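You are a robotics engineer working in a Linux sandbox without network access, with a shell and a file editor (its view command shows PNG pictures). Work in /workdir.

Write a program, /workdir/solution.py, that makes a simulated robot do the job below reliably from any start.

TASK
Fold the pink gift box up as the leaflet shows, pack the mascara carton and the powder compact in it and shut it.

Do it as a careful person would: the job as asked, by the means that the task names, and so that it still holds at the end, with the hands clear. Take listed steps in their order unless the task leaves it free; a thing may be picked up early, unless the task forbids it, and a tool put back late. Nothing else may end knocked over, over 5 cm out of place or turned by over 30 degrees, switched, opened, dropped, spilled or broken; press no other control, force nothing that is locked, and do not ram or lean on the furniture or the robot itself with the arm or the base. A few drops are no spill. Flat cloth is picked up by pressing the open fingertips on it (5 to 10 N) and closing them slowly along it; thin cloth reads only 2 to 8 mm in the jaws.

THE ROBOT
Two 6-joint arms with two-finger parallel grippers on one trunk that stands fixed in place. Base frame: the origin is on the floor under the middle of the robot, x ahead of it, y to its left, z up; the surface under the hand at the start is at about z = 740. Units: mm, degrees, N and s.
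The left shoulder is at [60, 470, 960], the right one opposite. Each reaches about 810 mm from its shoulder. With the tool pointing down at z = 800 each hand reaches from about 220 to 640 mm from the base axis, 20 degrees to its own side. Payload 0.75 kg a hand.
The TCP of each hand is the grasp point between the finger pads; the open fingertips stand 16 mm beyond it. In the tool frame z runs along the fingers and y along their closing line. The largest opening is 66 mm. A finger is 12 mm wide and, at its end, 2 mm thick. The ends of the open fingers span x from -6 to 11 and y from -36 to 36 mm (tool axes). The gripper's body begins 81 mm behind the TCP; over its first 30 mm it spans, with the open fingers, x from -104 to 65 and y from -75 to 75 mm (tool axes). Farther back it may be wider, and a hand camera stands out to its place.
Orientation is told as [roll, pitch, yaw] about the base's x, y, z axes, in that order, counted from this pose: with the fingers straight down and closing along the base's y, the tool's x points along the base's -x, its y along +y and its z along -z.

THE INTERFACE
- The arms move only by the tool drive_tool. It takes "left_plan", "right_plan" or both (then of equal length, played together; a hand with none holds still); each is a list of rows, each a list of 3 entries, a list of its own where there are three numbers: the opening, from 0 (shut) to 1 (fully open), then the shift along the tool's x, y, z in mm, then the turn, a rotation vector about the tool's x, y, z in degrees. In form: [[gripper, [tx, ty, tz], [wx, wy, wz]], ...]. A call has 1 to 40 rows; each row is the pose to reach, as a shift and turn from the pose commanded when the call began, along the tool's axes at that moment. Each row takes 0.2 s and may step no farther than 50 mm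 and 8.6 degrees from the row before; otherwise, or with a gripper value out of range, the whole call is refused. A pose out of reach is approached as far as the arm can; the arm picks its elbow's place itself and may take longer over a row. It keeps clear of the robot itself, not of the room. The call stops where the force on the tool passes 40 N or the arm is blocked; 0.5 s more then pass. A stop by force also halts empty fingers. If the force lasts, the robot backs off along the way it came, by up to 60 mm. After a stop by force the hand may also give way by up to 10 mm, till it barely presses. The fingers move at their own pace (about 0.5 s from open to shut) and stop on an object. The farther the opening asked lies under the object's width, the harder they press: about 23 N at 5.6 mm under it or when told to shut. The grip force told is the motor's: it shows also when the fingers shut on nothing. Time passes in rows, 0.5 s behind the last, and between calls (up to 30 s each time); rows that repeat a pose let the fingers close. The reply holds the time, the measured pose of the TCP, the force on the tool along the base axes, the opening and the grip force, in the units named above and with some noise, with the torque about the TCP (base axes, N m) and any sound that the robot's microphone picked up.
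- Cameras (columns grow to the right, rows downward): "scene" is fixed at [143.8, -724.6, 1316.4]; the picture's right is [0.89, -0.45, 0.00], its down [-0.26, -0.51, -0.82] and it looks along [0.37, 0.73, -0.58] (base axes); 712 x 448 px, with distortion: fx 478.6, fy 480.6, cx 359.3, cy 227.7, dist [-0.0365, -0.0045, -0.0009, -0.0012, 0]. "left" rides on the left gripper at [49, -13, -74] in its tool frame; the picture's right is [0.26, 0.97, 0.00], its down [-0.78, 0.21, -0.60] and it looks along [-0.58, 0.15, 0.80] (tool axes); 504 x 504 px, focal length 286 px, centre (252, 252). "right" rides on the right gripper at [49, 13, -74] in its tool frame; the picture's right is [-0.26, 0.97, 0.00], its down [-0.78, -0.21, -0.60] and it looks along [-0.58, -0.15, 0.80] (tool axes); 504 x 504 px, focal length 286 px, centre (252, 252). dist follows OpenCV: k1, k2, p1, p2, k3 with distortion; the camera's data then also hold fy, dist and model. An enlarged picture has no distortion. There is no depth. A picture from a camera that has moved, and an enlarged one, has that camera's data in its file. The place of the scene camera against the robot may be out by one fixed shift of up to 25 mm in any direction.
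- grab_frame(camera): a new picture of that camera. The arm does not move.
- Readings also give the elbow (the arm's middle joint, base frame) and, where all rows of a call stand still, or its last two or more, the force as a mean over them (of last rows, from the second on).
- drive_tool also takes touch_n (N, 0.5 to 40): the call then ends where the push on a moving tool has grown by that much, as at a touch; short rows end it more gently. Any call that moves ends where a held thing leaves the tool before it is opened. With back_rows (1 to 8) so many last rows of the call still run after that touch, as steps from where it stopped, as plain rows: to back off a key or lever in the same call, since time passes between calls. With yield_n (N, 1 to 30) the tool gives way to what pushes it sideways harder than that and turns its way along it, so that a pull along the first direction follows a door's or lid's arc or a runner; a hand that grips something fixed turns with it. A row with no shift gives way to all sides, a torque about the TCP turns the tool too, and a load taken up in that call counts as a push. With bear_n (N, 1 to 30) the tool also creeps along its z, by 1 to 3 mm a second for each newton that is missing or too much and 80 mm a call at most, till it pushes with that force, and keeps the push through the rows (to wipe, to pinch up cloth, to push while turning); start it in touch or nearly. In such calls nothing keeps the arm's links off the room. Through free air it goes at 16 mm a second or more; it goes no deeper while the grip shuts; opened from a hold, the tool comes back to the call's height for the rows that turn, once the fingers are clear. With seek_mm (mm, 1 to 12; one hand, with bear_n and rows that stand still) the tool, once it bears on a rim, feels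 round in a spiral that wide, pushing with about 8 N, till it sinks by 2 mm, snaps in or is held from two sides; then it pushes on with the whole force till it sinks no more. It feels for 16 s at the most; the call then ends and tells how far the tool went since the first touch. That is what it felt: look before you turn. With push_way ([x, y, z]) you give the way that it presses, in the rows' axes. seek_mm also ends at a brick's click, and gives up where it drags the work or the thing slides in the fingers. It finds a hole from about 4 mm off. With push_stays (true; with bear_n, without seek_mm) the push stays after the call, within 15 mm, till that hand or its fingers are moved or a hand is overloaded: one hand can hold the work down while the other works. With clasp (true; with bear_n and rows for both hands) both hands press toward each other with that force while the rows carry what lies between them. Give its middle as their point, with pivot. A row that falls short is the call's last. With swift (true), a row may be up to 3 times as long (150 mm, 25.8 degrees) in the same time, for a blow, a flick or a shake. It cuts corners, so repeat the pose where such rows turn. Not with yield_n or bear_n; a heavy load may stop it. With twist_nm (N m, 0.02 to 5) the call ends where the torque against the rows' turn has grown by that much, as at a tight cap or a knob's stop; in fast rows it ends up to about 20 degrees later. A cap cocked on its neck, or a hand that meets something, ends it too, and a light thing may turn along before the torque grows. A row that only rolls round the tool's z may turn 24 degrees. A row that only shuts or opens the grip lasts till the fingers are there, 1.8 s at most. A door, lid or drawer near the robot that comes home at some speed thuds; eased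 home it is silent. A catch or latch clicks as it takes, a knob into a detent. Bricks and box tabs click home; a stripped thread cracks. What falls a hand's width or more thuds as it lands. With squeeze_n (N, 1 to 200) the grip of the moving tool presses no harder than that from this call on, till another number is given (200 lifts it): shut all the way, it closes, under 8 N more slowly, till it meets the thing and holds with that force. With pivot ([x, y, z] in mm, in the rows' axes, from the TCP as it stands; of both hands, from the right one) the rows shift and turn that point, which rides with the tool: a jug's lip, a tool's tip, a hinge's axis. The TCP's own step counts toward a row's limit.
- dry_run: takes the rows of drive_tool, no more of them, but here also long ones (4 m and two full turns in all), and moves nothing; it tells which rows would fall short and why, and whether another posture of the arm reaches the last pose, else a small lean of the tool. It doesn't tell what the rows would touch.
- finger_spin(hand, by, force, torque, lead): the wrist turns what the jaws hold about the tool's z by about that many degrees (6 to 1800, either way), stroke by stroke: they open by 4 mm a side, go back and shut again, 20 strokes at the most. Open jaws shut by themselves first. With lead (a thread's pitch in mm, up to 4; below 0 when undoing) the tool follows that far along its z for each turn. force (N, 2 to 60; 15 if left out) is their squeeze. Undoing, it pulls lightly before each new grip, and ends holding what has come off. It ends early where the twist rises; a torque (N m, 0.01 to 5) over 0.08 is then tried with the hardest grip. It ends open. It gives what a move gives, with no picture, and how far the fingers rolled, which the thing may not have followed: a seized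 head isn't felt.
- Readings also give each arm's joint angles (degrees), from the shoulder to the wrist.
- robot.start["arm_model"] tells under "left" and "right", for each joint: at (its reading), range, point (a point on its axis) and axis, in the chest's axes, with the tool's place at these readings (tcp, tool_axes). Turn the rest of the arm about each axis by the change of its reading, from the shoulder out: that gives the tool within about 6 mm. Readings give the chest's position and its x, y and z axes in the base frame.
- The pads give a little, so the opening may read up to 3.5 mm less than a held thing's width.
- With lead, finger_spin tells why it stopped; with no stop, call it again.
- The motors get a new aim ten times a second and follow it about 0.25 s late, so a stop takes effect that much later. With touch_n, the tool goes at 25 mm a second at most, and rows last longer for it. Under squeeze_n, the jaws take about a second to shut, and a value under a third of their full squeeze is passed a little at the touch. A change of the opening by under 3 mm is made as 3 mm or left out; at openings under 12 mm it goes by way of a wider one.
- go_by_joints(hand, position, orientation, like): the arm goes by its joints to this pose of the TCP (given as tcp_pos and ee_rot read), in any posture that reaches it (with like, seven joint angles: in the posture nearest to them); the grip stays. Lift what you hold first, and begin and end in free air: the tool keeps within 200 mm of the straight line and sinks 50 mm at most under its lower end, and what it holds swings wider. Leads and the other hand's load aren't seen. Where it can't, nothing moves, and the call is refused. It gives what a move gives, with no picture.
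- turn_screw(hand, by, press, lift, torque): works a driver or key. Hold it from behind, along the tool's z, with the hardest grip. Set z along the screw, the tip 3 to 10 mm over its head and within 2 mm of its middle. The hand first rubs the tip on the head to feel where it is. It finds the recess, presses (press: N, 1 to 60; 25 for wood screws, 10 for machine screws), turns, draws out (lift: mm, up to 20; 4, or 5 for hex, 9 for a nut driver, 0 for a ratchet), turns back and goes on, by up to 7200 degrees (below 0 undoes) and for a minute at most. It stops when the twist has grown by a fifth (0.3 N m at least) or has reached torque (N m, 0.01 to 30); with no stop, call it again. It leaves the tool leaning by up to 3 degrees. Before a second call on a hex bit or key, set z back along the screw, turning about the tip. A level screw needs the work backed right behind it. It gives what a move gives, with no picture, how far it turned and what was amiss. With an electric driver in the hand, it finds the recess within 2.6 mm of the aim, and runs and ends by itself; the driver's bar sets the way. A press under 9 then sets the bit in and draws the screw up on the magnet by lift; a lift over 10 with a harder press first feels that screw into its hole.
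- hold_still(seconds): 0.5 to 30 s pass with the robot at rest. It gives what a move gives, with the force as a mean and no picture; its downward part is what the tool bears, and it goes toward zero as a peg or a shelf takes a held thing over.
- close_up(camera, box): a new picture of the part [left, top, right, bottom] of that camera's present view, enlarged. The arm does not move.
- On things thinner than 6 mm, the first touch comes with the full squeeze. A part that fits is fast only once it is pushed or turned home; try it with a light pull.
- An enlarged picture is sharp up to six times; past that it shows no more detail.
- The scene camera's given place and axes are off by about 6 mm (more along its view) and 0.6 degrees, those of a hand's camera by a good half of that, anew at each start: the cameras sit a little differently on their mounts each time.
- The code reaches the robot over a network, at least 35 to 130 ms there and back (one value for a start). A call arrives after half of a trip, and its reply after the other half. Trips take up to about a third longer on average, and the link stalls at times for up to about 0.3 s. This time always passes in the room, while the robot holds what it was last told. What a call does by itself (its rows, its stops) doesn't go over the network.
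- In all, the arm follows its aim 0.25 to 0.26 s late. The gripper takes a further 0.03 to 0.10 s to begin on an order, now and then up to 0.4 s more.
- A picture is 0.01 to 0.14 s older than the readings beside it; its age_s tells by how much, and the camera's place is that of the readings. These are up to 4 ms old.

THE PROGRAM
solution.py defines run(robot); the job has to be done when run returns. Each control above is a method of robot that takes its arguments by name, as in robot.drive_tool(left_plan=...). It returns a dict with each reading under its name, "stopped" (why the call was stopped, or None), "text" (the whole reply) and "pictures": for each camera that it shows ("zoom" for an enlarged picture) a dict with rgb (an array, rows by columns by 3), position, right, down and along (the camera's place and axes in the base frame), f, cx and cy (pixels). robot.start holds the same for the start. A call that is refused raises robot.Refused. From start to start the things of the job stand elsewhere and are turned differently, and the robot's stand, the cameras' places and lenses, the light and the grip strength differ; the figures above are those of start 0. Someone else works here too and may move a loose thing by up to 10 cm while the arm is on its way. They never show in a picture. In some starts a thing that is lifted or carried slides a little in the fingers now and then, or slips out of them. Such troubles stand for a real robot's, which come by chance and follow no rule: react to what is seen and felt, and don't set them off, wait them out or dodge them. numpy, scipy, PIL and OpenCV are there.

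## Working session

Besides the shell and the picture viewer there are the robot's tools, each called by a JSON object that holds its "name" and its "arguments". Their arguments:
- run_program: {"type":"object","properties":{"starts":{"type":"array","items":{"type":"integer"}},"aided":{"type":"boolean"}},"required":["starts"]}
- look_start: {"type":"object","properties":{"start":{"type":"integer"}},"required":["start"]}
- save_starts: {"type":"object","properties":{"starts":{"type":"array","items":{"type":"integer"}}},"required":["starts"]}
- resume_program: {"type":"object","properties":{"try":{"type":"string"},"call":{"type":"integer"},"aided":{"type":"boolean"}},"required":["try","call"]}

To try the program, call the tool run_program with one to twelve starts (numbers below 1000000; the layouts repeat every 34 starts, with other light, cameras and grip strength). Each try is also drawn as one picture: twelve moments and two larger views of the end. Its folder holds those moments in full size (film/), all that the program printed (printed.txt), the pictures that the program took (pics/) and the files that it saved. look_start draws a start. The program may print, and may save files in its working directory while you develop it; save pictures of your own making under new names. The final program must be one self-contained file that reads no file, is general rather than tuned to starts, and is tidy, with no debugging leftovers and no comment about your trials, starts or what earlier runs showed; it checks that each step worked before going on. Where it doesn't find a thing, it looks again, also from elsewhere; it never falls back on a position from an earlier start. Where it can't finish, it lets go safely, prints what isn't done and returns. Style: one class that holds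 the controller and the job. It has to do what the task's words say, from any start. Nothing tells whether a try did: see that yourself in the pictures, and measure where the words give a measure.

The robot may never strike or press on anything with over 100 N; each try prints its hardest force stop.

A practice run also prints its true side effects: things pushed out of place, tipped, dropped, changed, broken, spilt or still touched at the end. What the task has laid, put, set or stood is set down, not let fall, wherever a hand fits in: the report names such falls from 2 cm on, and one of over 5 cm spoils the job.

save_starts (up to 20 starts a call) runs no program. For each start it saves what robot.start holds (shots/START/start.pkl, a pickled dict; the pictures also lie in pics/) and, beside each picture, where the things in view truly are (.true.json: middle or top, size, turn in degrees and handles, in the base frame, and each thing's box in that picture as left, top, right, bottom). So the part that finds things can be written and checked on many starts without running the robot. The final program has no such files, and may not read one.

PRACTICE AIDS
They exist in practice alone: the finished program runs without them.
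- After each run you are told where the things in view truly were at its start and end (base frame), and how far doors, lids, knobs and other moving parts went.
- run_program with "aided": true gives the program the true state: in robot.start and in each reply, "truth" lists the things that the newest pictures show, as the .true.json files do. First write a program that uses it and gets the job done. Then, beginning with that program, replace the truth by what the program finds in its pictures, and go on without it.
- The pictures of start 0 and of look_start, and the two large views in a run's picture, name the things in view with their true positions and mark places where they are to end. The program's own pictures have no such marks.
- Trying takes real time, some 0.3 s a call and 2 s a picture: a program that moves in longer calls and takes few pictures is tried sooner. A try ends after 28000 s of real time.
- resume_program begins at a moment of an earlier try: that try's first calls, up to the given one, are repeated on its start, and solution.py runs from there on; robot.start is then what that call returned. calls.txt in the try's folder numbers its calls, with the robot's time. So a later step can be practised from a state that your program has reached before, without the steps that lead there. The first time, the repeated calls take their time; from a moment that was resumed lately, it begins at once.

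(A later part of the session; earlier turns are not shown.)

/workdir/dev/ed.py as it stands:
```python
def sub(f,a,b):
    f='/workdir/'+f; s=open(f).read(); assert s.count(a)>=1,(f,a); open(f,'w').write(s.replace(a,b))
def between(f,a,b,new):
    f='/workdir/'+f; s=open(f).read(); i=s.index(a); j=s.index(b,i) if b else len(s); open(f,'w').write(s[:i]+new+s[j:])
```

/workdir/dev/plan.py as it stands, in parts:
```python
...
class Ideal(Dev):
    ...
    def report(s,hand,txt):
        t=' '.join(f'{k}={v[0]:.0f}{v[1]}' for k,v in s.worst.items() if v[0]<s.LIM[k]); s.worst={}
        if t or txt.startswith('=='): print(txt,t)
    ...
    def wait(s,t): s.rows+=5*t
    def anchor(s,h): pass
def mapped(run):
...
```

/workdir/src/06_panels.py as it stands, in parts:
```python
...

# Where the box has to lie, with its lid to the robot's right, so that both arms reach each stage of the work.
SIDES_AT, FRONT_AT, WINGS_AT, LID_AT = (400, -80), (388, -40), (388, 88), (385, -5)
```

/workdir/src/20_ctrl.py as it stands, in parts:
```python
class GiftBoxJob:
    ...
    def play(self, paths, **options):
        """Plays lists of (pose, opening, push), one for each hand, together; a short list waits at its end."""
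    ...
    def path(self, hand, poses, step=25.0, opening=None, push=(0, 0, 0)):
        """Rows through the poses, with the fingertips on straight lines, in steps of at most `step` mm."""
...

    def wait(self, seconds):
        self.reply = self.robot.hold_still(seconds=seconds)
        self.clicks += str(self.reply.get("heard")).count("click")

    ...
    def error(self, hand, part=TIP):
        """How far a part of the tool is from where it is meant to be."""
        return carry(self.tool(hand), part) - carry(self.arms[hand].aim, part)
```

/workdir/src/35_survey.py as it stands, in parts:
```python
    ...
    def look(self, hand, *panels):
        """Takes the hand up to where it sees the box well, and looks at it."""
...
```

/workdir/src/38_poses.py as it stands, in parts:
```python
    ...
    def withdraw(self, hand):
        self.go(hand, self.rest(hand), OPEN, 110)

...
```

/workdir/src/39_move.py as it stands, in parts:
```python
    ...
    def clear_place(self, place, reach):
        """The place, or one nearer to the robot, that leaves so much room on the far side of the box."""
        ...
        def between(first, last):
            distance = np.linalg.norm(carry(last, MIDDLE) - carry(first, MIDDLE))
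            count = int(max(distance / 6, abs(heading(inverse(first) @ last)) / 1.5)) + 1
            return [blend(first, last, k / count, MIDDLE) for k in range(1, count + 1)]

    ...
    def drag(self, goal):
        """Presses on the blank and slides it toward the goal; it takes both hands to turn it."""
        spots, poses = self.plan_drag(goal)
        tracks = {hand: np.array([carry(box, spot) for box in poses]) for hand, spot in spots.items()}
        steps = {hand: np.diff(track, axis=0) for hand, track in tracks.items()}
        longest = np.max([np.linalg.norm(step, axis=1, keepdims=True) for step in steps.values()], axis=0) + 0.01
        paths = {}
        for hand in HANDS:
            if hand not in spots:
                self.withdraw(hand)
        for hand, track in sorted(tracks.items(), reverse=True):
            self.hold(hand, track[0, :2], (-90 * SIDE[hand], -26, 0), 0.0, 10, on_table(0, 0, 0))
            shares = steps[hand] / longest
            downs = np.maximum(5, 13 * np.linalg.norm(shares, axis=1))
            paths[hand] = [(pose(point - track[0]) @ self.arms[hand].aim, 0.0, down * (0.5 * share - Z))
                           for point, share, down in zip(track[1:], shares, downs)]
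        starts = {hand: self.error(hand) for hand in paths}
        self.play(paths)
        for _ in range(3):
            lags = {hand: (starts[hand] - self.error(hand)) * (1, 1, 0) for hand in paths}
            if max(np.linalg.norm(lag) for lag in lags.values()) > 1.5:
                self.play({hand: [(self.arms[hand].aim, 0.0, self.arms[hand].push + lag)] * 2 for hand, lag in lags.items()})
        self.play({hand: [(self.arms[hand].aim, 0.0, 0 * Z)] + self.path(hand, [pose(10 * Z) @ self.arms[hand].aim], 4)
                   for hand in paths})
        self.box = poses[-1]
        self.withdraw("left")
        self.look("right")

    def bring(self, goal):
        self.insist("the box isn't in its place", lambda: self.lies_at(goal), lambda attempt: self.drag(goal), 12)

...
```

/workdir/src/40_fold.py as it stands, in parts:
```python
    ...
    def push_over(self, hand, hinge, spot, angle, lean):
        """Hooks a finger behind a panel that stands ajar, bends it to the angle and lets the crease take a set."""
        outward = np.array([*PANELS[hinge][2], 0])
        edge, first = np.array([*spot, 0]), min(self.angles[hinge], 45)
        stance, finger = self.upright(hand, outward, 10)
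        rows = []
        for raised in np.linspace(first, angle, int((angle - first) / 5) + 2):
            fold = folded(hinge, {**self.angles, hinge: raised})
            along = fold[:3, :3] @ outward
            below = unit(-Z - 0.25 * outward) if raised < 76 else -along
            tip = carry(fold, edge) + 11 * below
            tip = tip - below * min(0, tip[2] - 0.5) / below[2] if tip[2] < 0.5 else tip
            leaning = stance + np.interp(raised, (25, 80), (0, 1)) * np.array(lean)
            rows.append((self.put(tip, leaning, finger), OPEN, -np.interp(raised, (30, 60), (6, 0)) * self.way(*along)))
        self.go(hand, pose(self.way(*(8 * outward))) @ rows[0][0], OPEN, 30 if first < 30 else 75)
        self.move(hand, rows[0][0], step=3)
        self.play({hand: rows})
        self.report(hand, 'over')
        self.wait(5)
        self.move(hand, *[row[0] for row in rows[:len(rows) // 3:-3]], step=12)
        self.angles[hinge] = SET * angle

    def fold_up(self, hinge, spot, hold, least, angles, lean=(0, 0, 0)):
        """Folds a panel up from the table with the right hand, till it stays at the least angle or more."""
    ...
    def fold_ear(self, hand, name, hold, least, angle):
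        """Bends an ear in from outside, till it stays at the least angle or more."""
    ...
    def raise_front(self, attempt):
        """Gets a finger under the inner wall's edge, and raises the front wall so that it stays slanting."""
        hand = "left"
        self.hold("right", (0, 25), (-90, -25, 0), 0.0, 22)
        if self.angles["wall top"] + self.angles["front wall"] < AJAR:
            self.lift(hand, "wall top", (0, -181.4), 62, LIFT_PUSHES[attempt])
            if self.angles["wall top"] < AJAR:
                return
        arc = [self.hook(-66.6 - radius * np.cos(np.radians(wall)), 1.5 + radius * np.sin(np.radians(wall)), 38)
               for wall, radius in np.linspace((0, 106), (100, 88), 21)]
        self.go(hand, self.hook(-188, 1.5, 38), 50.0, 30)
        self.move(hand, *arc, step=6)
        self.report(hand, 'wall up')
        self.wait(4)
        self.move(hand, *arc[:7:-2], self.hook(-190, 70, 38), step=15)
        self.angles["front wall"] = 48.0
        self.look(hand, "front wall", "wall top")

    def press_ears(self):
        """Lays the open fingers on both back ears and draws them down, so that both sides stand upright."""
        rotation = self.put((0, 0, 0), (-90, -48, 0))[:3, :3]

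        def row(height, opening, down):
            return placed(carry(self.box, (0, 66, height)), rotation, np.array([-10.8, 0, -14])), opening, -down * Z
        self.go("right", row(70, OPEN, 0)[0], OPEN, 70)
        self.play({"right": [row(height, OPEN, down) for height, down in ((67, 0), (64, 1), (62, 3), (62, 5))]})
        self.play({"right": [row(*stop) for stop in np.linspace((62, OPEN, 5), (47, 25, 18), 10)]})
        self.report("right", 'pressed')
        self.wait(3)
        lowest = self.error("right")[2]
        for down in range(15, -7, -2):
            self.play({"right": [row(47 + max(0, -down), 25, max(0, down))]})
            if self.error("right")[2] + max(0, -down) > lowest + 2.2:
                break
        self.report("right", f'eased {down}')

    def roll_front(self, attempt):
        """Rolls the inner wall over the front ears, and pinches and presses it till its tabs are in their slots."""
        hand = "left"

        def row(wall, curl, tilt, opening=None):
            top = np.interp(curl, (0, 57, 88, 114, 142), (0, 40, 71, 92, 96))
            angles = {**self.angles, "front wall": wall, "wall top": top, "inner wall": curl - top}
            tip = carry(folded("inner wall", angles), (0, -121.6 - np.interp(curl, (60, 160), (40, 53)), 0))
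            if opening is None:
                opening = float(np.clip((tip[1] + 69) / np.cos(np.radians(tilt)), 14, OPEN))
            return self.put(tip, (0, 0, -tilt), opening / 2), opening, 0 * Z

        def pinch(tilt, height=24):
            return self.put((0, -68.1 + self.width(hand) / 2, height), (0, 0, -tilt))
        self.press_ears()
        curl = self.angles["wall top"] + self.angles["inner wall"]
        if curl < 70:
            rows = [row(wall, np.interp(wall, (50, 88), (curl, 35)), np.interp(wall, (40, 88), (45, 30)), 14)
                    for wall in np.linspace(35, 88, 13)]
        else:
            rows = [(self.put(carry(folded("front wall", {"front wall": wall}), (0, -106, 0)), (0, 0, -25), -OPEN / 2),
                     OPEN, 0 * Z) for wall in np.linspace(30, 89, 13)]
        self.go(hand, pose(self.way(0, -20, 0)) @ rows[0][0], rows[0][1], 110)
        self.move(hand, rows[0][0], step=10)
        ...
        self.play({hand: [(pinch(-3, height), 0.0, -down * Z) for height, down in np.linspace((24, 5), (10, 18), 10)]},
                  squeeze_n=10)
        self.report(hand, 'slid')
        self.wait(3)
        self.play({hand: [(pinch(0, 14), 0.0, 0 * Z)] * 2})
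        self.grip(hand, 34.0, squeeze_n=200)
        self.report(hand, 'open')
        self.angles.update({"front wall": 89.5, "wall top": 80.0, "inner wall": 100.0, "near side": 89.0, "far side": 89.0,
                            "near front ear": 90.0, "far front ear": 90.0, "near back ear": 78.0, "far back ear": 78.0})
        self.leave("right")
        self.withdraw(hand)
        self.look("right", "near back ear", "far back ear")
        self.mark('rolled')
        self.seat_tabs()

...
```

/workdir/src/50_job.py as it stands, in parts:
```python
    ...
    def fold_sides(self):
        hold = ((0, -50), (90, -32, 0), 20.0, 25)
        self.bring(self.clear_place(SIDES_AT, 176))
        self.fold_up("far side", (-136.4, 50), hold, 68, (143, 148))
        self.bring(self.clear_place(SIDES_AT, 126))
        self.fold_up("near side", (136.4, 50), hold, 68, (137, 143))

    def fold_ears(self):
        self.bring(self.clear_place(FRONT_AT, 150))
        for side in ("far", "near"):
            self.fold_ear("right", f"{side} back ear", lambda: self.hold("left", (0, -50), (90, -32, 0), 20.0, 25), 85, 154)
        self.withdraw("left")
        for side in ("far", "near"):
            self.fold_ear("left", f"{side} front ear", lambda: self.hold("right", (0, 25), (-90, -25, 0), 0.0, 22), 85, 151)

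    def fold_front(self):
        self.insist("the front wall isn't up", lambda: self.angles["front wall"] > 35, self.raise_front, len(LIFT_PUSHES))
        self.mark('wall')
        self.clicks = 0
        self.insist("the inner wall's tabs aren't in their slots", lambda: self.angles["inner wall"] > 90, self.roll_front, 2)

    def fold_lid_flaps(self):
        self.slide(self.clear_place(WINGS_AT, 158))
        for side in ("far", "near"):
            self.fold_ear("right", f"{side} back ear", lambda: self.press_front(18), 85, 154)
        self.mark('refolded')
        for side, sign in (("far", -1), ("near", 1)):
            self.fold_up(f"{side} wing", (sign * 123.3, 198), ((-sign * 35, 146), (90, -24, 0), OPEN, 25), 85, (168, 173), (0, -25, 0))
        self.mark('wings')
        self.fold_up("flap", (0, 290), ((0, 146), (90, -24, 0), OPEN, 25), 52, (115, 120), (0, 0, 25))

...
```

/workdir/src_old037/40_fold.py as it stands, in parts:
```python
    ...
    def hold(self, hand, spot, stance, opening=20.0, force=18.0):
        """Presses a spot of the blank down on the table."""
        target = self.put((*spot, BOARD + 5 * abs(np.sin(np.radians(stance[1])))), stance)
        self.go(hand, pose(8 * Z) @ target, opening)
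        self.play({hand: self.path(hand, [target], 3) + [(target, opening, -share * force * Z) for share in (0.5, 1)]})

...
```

{"name": "resume_program", "arguments": {"try": "045_start12", "call": 453, "aided": true}}

```text
start 12: the program ran to its end; ended at 1031 s after 75 calls; force stops 1, the hardest at 40 N; side effects: per cap teal was pushed out of place; per cap purple was pushed out of place; giftbox inner is still touched; picture: runs/046_start12/film.png
truly, at the start (base frame, mm): pink gift box middle [432.0, -116.0, 741.0], turned -14.0 degrees; mascara carton middle [589.0, 249.0, 749.0], turned -123.0 degrees; pink gift box inside top [432.0, -115.0, 743.0], turned -14.0 degrees; powder compact middle [307.0, 116.0, 749.0], turned 120.0 degrees; pink gift box front wall middle [409.0, -208.0, 741.0], turned to -0.0 degrees (shut 90.0, open 0.0); pink gift box wall top middle [401.0, -238.0, 741.0], turned to -0.0 degrees (shut 90.0, open 0.0); pink gift box left side middle [326.0, -90.0, 741.0], turned to -0.0 degrees (shut 90.0, open 0.0); pink gift box left front ear middle [303.0, -180.0, 741.0], turned to -0.0 degrees (shut 90.0, open 0.0); pink gift box inner wall middle [394.0, -267.0, 741.0], turned to -0.0 degrees (shut 90.0, open 0.0); pink gift box back wall middle [454.0, -25.0, 741.0], turned to -0.0 degrees (shut 90.0, open 0.0); pink gift box right side middle [538.0, -143.0, 741.0], turned to -0.0 degrees (shut 90.0, open 0.0); pink gift box right front ear middle [515.0, -233.0, 741.0], turned to -0.0 degrees (shut 90.0, open 0.0); pink gift box left back ear middle [348.0, 0.0, 741.0], turned to 0.0 degrees (shut 90.0, open 0.0); pink gift box right back ear middle [560.0, -53.0, 741.0], turned to 0.0 degrees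 (shut 90.0, open 0.0); pink gift box lid middle [476.0, 61.0, 741.0], turned to -0.0 degrees (shut 90.0, open 0.0); pink gift box left lid wing middle [382.0, 88.0, 741.0], turned to 0.0 degrees (shut 90.0, open 0.0)
truly, at the end (base frame, mm): pink gift box middle [398.0, -221.0, 745.0], turned -178.0 degrees; mascara carton middle [589.0, 249.0, 749.0], turned -123.0 degrees; pink gift box inside top [398.0, -223.0, 747.0], turned -178.0 degrees; powder compact middle [315.0, 228.0, 749.0], turned 115.0 degrees; pink gift box inner wall middle [395.0, -118.0, 828.0], turned to 2.7 degrees (shut 90.0, open 0.0); pink gift box wall top middle [395.0, -125.0, 799.0], turned to 15.4 degrees (shut 90.0, open 0.0); pink gift box front wall middle [396.0, -140.0, 772.0], turned to 56.6 degrees (shut 90.0, open 0.0); pink gift box left front ear middle [455.0, -156.0, 781.0], turned to 88.1 degrees (shut 90.0, open 0.0); pink gift box right front ear middle [337.0, -160.0, 781.0], turned to 87.2 degrees (shut 90.0, open 0.0); pink gift box left side middle [486.0, -219.0, 772.0], turned to 76.7 degrees (shut 90.0, open 0.0); pink gift box right side middle [311.0, -225.0, 772.0], turned to 77.3 degrees (shut 90.0, open 0.0); pink gift box right back ear middle [342.0, -292.0, 775.0], turned to 81.2 degrees (shut 90.0, open 0.0); pink gift box left back ear middle [460.0, -285.0, 776.0], turned to 86.6 degrees (shut 90.0, open 0.0); pink gift box back wall middle [402.0, -315.0, 742.0], turned to 1.6 degrees (shut 90.0, open 0.0); pink gift box right lid wing middle [308.0, -410.0, 742.0], turned to 0.1 degrees (shut 90.0, open 0.0); pink gift box lid middle [405.0, -404.0, 741.0], turned to 0.9 degrees (shut 90.0, open 0.0)
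truly, parts that move: pink gift box front wall turns from 90 (shut) to 0 (open) degrees: -0 at the start, -0 to 86.3 on the way, 56.6 at the end; pink gift box wall top turns from 90 (shut) to 0 (open) degrees: -0 at the start, -0 to 26.9 on the way, 15.4 at the end; pink gift box left side turns from 90 (shut) to 0 (open) degrees: -0 at the start, -0 to 92 on the way, 76.7 at the end; pink gift box left front ear turns from 90 (shut) to 0 (open) degrees: -0 at the start, -0 to 88.6 on the way, 88.1 at the end; pink gift box inner wall turns from 90 (shut) to 0 (open) degrees: -0 at the start, -0 to 7.9 on the way, 2.7 at the end; pink gift box back wall turns from 90 (shut) to 0 (open) degrees: -0 at the start, -0 to 4.2 on the way, 1.6 at the end; pink gift box right side turns from 90 (shut) to 0 (open) degrees: -0 at the start, -0 to 92 on the way, 77.3 at the end; pink gift box right front ear turns from 90 (shut) to 0 (open) degrees: -0 at the start, -0 to 88.6 on the way, 87.2 at the end
FAILED Stuck("the inner wall's tabs aren't in their slots")
```

```bash
cd /workdir; cat runs/046*/log.txt | cut -c1-170
```

```text
== mark wall call 453 t 920.9 real 43
459 r pressed tip -2,39,38 err -2,5,0 F 0,4,25 w 26 | fbe=84 fs=92 nbe=80 ns=91 box 392,-48,181 d=1,3,1.2 
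467 r eased 5 tip -4,36,41 err -4,2,3 F 1,2,1 w 24 | fbe=86 fs=88 ns=78 box 393,-47,181 d=-0,2,1.2 
472 l over tip -2,-44,43 err -2,2,5 F -1,-1,3 w 51 | fbe=88 fs=77 fw=50 nbe=84 ns=76 box 393,-150,180 d=-1,105,0.2 
474 l down tip -1,-56,16 err -1,0,3 F 8,-11,1 w 26 | fw=46 box 395,-162,180 d=-3,117,0.2 
476 l pinch tip -2,-55,24 err -2,0,0 F -3,2,-5 w 0 |  box 395,-162,180 d=-3,117,0.2 
478 l back tip 0,-69,25 err 0,-1,1 F -6,9,-4 w 0 |  box 395,-162,180 d=-3,117,0.2 
480 l slid tip 5,-77,-1 err 5,-9,-11 F 11,-13,18 w 0 | fw=38 box 395,-162,180 d=-3,117,0.2 
484 l open tip -1,-69,15 err -1,-1,1 F -9,12,-3 w 34 | fw=40 box 395,-163,180 d=-3,118,0.2 
492 see r nbe~70 fbe~35 |  box 395,-163,180 d=-5,29,-4.6 
  (true box taken)
== mark rolled call 492 t 977.8 real 100
the inner wall's tabs aren't in their slots: the left hand can't reach [393. -97. 831.]
500 see r  |  box 395,-163,180 d=1,1,0.2 
504 r pressed tip 1,38,36 err 1,3,-1 F 4,3,27 w 24 | fbe=85 fs=91 nbe=81 nfe=88 ns=92 box 395,-163,180 d=1,1,0.2 
512 r eased 5 tip -4,35,39 err -4,0,2 F -0,-0,1 w 25 | fbe=87 fs=87 nfe=87 ns=86 box 399,-162,180 d=-3,-1,0.2 
517 l over tip -3,-43,49 err -3,3,11 F -8,10,11 w 52 | fs=77 fw=86 nfe=89 ns=77 wt=17 box 400,-215,182 d=-4,52,2.2 
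the inner wall's tabs aren't in their slots: the left hand can't reach [ 397. -109.  790.]
STOP 521 stopped in row 3 (left hand): the force on the tool passed its limit at 40 N (the readings are from after the stop); the commanded pose is now the measured one
528 see r  | bw=2 fw=57 nfe=87 wt=15 box 398,-221,182 d=3,-2,0.8 tilt 2
Traceback (most recent call last):
  File "/workdir/dev/harness.py", line 81, in steps
    if first<=k<=last: getattr(s,st.__name__)(); s.mark(st.__name__)
                       ~~~~~~~~~~~~~~~~~~~~~~^^
  File "job", line 1387, in fold_front
  File "job", line 866, in insist
harness.GiftBoxJob.Stuck: the inner wall's tabs aren't in their slots
```

```bash
cd /workdir; python3 - <<'EOF'
import sys; sys.path.insert(0,'dev')
from ed import *
f='src/40_fold.py'
between(f,"    def press_ears(self):","    def roll_front","")
sub(f,"        self.press_ears()\n","        self.hold(\"right\", *BEHIND)\n")
sub(f,'self.hold("right", (0, 25), (-90, -25, 0), 0.0, 22)','self.hold("right", *BEHIND)')
sub(f,"""        self.play({hand: rows})
        self.report(hand, 'over')
        self.wait(5)""","""        self.play({hand: rows})
        self.settle({hand: 0})
        self.report(hand, 'over')
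        self.wait(5)""")
sub(f,'''"near back ear": 78.0, "far back ear": 78.0})''','''})''')
sub(f,'self.look("right", "near back ear", "far back ear")','self.look("right", "front wall")')
sub('src/06_panels.py',"# Where the box has to lie","""# How a hand holds the box's floor down from the front or from behind: the spot, the stance, the opening, the force.
IN_FRONT, BEHIND = ((0, -50), (90, -32, 0), 10.0, 25), ((0, 46), (-90, -38, 0), 0.0, 24)

# Where the box has to lie""")
between('src/39_move.py',"        for _ in range(3):\n            lags","        self.play({hand: [(self.arms[hand].aim, 0.0, 0 * Z)]","        self.settle(starts, (1, 1, 0))\n")
sub('src/20_ctrl.py',"    def wait(self, seconds):",'''    def settle(self, errors, axes=(1, 1, 1)):
        """Adds to the hands' pushes till they are no farther off their aims than by the given errors."""
        for _ in range(3):
            lags = {hand: np.clip(error - self.error(hand), -6, 6) * axes for hand, error in errors.items()}
            if max(np.linalg.norm(lag) for lag in lags.values()) > 1.5:
                self.play({hand: [(self.arms[hand].aim, self.arms[hand].opening, self.arms[hand].push + 0.7 * lag)] * 2
                           for hand, lag in lags.items()})

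    def wait(self, seconds):''')
f='src/50_job.py'
between(f,"        hold = ((0, -50)","    def fold_front",'''        self.bring(self.clear_place(SIDES_AT, 176))
        self.fold_up("far side", (-136.4, 50), IN_FRONT, 85, (160, 165))
        self.bring(self.clear_place(SIDES_AT, 126))
        self.fold_up("near side", (136.4, 50), IN_FRONT, 85, (160, 165))

    def fold_ears(self):
        self.bring(self.clear_place(FRONT_AT, 150))
        for side in ("far", "near"):
            self.fold_ear("right", f"{side} back ear", lambda: self.hold("left", *IN_FRONT), 85, 154)
        self.withdraw("left")
        for side in ("far", "near"):
            self.fold_ear("left", f"{side} front ear", lambda: self.hold("right", *BEHIND), 85, 151)

''')
sub(f,"85, (168, 173)","85, (160, 165)")
sub(f,"52, (115, 120)","52, (108, 114)")
EOF
grep -n '"far front ear": 90' src/40_fold.py; cd dev; sed -i 's/^    def anchor(s,h): pass/    def anchor(s,h): pass\n    def settle(s,*a): pass/' plan.py; python3 p5.py 038_start22 9 2>&1 | cut -c1-200
```

```text
169:                            "near front ear": 90.0, "far front ear": 90.0, })
== mapped 0 
drag {'l': (-55, -95), 'r': (-55, 160)} 247,44,187 > 388,-80,180
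see  obst=8r[ 419 -389  806]
== lay_out 138 
see far side obst=16r[ 579 -115  822]
over range=7r2 hands=28[-20. -39. 104.] obst=8r[ 584 -115  816]
see far side hands=27[-33. -39. 104.]
drag {'r': (0, 30)} 388,-80,180 > 400,-80,180
see near side platform=38r[109  50   3][ 58.  31. 109.  -7.  38. 153.]
over hands=28[  7. -39. 104.] platform=31r[110  50  21][ 60.  27. 112. -14.  37. 161.]
see near side hands=27[  0. -39. 104.]
== fold_sides 616 
drag {'r': (0, 30)} 400,-80,180 > 388,-40,180
over platform=41r[102 106  26][ 46.  22. 126.  47.  22.  94.]
over platform=41l[ 102 -106   26][ 55.  29. 111.  33.  24. 116.]
== fold_ears 1203 
== wall 1355 
down hands=26[-33.  19. 104.]
slid hands=30[-33.  16. 104.]
== rolled 1483 
== fold_front 1539 
== refolded 1604 
see far wing hands=19[  2. 163. 119.]
over range=6r2 hands=25[  2. 165. 113.]
see far wing hands=24[  2. 165. 113.]
see near wing hands=18[ 40. 128. 110.] platform=39r[ 95 198   3][ 59.  33. 105.  -7.  40. 154.]
over hands=25[ 40. 134.  98.] platform=32r[ 97 198  21][ 62.  30. 107. -14.  39. 162.]
see near wing jstep=-3r hands=26[-28. 165. 113.]
== wings 1976 
see flap hands=18[-33. 165. 113.]
over hands=18[ -6. 171. 101.]
see flap hands=16[ -6. 171. 101.]
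== fold_lid_flaps 2129 
near mascara carton 1 [0. 0.] 0.0 (0, 0, 0) (0, 0, 0)
near powder compact 1 [0. 0.] 0 (30, -12, 0) (270, -12, 0)
== pack_both 2281 
upright obst=-16r[ 418 -416  806]
== raised 2522 
== shut 2716 
DONE 0.0 {}
15.985734462738037 {'mascara carton': array([388.,  57.]), 'powder compact': array([388., 106.])}
```

```bash
cd /workdir; ls; wc -l src/*.py dev/*.py; cat solution.py; cat dev/harness.py
```

```text
dev
geo.py
mont.py
ov.py
pics
rect.py
runs
shots
solution.py
src
src_old037
start0
    35 src/00_head.py
    12 src/05_box.py
    40 src/06_panels.py
   243 src/10_geom.py
   174 src/20_ctrl.py
   158 src/30_calib.py
   142 src/35_survey.py
    83 src/38_poses.py
   206 src/39_move.py
   252 src/40_fold.py
    59 src/50_job.py
    12 dev/a1.py
    21 dev/a2.py
    16 dev/a3.py
    42 dev/a4.py
    31 dev/a5.py
    38 dev/a6.py
    33 dev/a7.py
    15 dev/a8.py
    21 dev/c1.py
    12 dev/c2.py
    20 dev/c3.py
    11 dev/c4.py
    14 dev/c5.py
    25 dev/clear.py
     4 dev/ed.py
    83 dev/harness.py
    41 dev/kin.py
    28 dev/lifttest.py
    12 dev/p1.py
     7 dev/p2.py
     5 dev/p3.py
     5 dev/p4.py
     3 dev/p5.py
    59 dev/plan.py
    23 dev/t1.py
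    16 dev/t2.py
    26 dev/t3.py
    27 dev/t4.py
     7 dev/tx.py
    14 dev/v1.py
     6 dev/v2.py
    48 dev/vis0.py
  2129 total
import sys; sys.path.insert(0,'/workdir/dev')
from harness import *
def run(robot):
    j=Dev.resume(robot,'/workdir/runs/045_start12/mark_wall.pkl'); j.steps(3,3)
"""Practice only: joins src/*.py, and adds checkpoints and logging."""
import glob,pickle,os,sys,json,time,traceback
from copy import deepcopy
def source(): return ''.join(open(f).read() for f in sorted(glob.glob('/workdir/src/*.py')))
exec(compile(source(),'job','exec'),globals())
np.set_printoptions(precision=1,suppress=True,linewidth=200)
T0=time.time()
def log(*a,**k): print(*a,**k,file=open('log.txt','a'))
SH=lambda k:''.join(w[0] for w in k.split()) if ' ' in k else k
def rename(k): return k[14:].replace('lid ','').replace('right','near').replace('left','far')
class Counted:
    def __init__(s,robot,n=0): s._r=robot; s.n=n; s.start=robot.start; s.Refused=robot.Refused; s.truth={}; s.note(robot.start)
    def note(s,r):
        for t in r.get('truth') or []: s.truth[t['name']]=dict(t,n=s.n)
    def __getattr__(s,a):
        def f(**kw):
            s.n+=1; r=getattr(s._r,a)(**kw); s.note(r)
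            open('text.txt','a').write(f"#{s.n} {a} {r.get('text')}\n")
            if r.get('stopped'): log('STOP',s.n,r['stopped'])
            if r.get('heard'): log('SOUND',s.n,r['heard'])
            return r
        return f
_print=print
def print(*a,**k):
    (_print if 'file' in k else log if os.path.basename(os.getcwd())!='dev' else _print)(*a,**k)
class Dev(GiftBoxJob):
    true_angles=True; off=np.eye(4)
    def mark(s,name):
        print('== mark',name,'call',s.robot.n,'t',s.reply['t'],'real %.0f'%(time.time()-T0))
        d={k:v for k,v in s.__dict__.items() if k!='robot'}; d['_n']=s.robot.n; d['_truth']=s.robot.truth
        pickle.dump(d,open(f'mark_{name}.pkl','wb'))
    @classmethod
    def resume(cls,robot,path):
        d=pickle.load(open(path,'rb')); s=cls.__new__(cls); s.robot=Counted(robot,d.pop('_n')); s.robot.truth=d.pop('_truth'); s.__dict__.update(d); return s
    @classmethod
    def rejoin(cls,robot,path,n):
        s=cls.resume(robot,path); s.robot.n=n; s.reply=robot.start; s.robot.note(robot.start)
        for h in HANDS: s.adopt(h); s.arms[h].opening=s.width(h); s.arms[h].watching=False
        for c in CAMERAS: s.robot.grab_frame(camera=c)
        s.box=s.off@s.true_box(); s.angles.update(s.now(n)); return s
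    def true_box(s):
        t=s.robot.truth['pink gift box']; return on_table(*t['centre'][:2],t['yaw'])
    def calibrate(s,pictures):
        ok=super().calibrate(pictures); s.dump('cal',pictures=pictures)
        if s.robot.truth:
            s.off=pose(s.box[:3,3]-s.true_box()[:3,3]); print('off',s.off[:2,3],'%.1f'%heading(inverse(s.true_box())@s.box),[s.arms[h].offsets for h in HANDS])
        return ok
    def dump(s,kind,**d):
        pickle.dump(dict(d,truth=deepcopy(s.robot.truth),off=s.off,warmth=s.warmth,mounts={h:s.arms[h].mount for h in HANDS},n=s.robot.n),open(f'{kind}_{s.robot.n:04d}.pkl','wb'))
    def now(s,since):
        return {rename(k):t['now'] for k,t in s.robot.truth.items() if 'now' in t and t['n']>=since and k.startswith('pink')}
    def truth(s,cam='scene'):
        if not s.robot.truth: return ''
        if cam: s.robot.grab_frame(camera=cam)
        b=s.robot.truth['pink gift box']; old=s.__dict__.setdefault('_old',{}); new={k:v for k,v in s.now(s.robot.n-2).items() if abs(v-old.get(k,0))>0.9}; old.update(new)
        d=inverse(s.box)@s.off@s.true_box()
        return ' '.join('%s=%.0f'%(SH(k),v) for k,v in sorted(new.items()))+' box %.0f,%.0f,%.0f d=%.0f,%.0f,%.1f %s'%(*b['centre'][:2],b['yaw']%360,*d[:2,3],heading(d),'tilt %s'%b['tilt'] if b.get('tilt') else '')
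    def see(s,pictures,panels=(),**k):
        n=s.robot.n-len(pictures)+1; prior=(s.box.copy(),dict(s.angles)); super().see(pictures,panels,**k)
        txt=s.truth(); s.dump('see',pictures=pictures,panels=panels,prior=prior,since=n,est=(s.box.copy(),dict(s.angles)))
        print(s.robot.n,'see',pictures[0]['camera'][0],' '.join('%s~%.0f'%(SH(k),s.angles[k]) for k in panels),'|',txt)
        if s.robot.truth and s.true_angles:
            s.angles.update(s.now(n)); d=inverse(s.box)@s.off@s.true_box()
            if np.linalg.norm(d[:2,3])>4.5 or abs(heading(d))>2: s.box=s.off@s.true_box(); print('  (true box taken)')
    def spot_thing(s,name,p):
        f,sc=super().spot_thing(name,p); t=s.robot.truth.get(name); s.dump('thing',pictures=[p],name=name,box=s.box,table=s.table)
        if t: print(s.robot.n,name[:7],p['camera'][0],'score %.2f'%sc,f[:2,3].round(),'d',(f-s.off)[:2,3]-t['centre'][:2],'%.0f'%(wrapped(2*(heading(f)-t['yaw']-90))/2),'z',t['centre'][2],'tilt',t.get('tilt'))
        return f,sc
    def note(s,*a): print('   ',*[np.round(x,1) if not isinstance(x,str) else x for x in a])
    def say(s,hand,txt='',part=TIP,end='\n'):
        f=lambda v:','.join('%.0f'%x for x in v)
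        print(s.robot.n,hand[0],txt,'tip',f(carry(inverse(s.box)@s.tool(hand),part)),'err',f(s.box[:3,:3].T@s.error(hand,part)),'F',f(s.box[:3,:3].T@s.reply[hand+'_contact_force']),'w %.0f'%s.reply[hand+'_width'],end=end)
    def report(s,hand,txt):
        s.say(hand,txt,end=' | '); print(s.truth())
    def plan_drag(s,goal):
        sp,ps=super().plan_drag(goal); f=lambda b:'%.0f,%.0f,%.0f'%(*b[:2,3],heading(b)%360)
        print('drag',{h[0]:tuple(int(x) for x in v[:2]) for h,v in sp.items()},f(s.box),'>',f(ps[-1])); return sp,ps
    def steps(s,first=0,last=99):
        try:
            for k,st in enumerate(s.STEPS):
                if first<=k<=last: getattr(s,st.__name__)(); s.mark(st.__name__)
            _print('DONE',s.reply['t'],{SH(k):round(v) for k,v in s.now(0).items()})
        except Exception as e: print(traceback.format_exc()[-900:]); _print('FAILED',repr(e))
```

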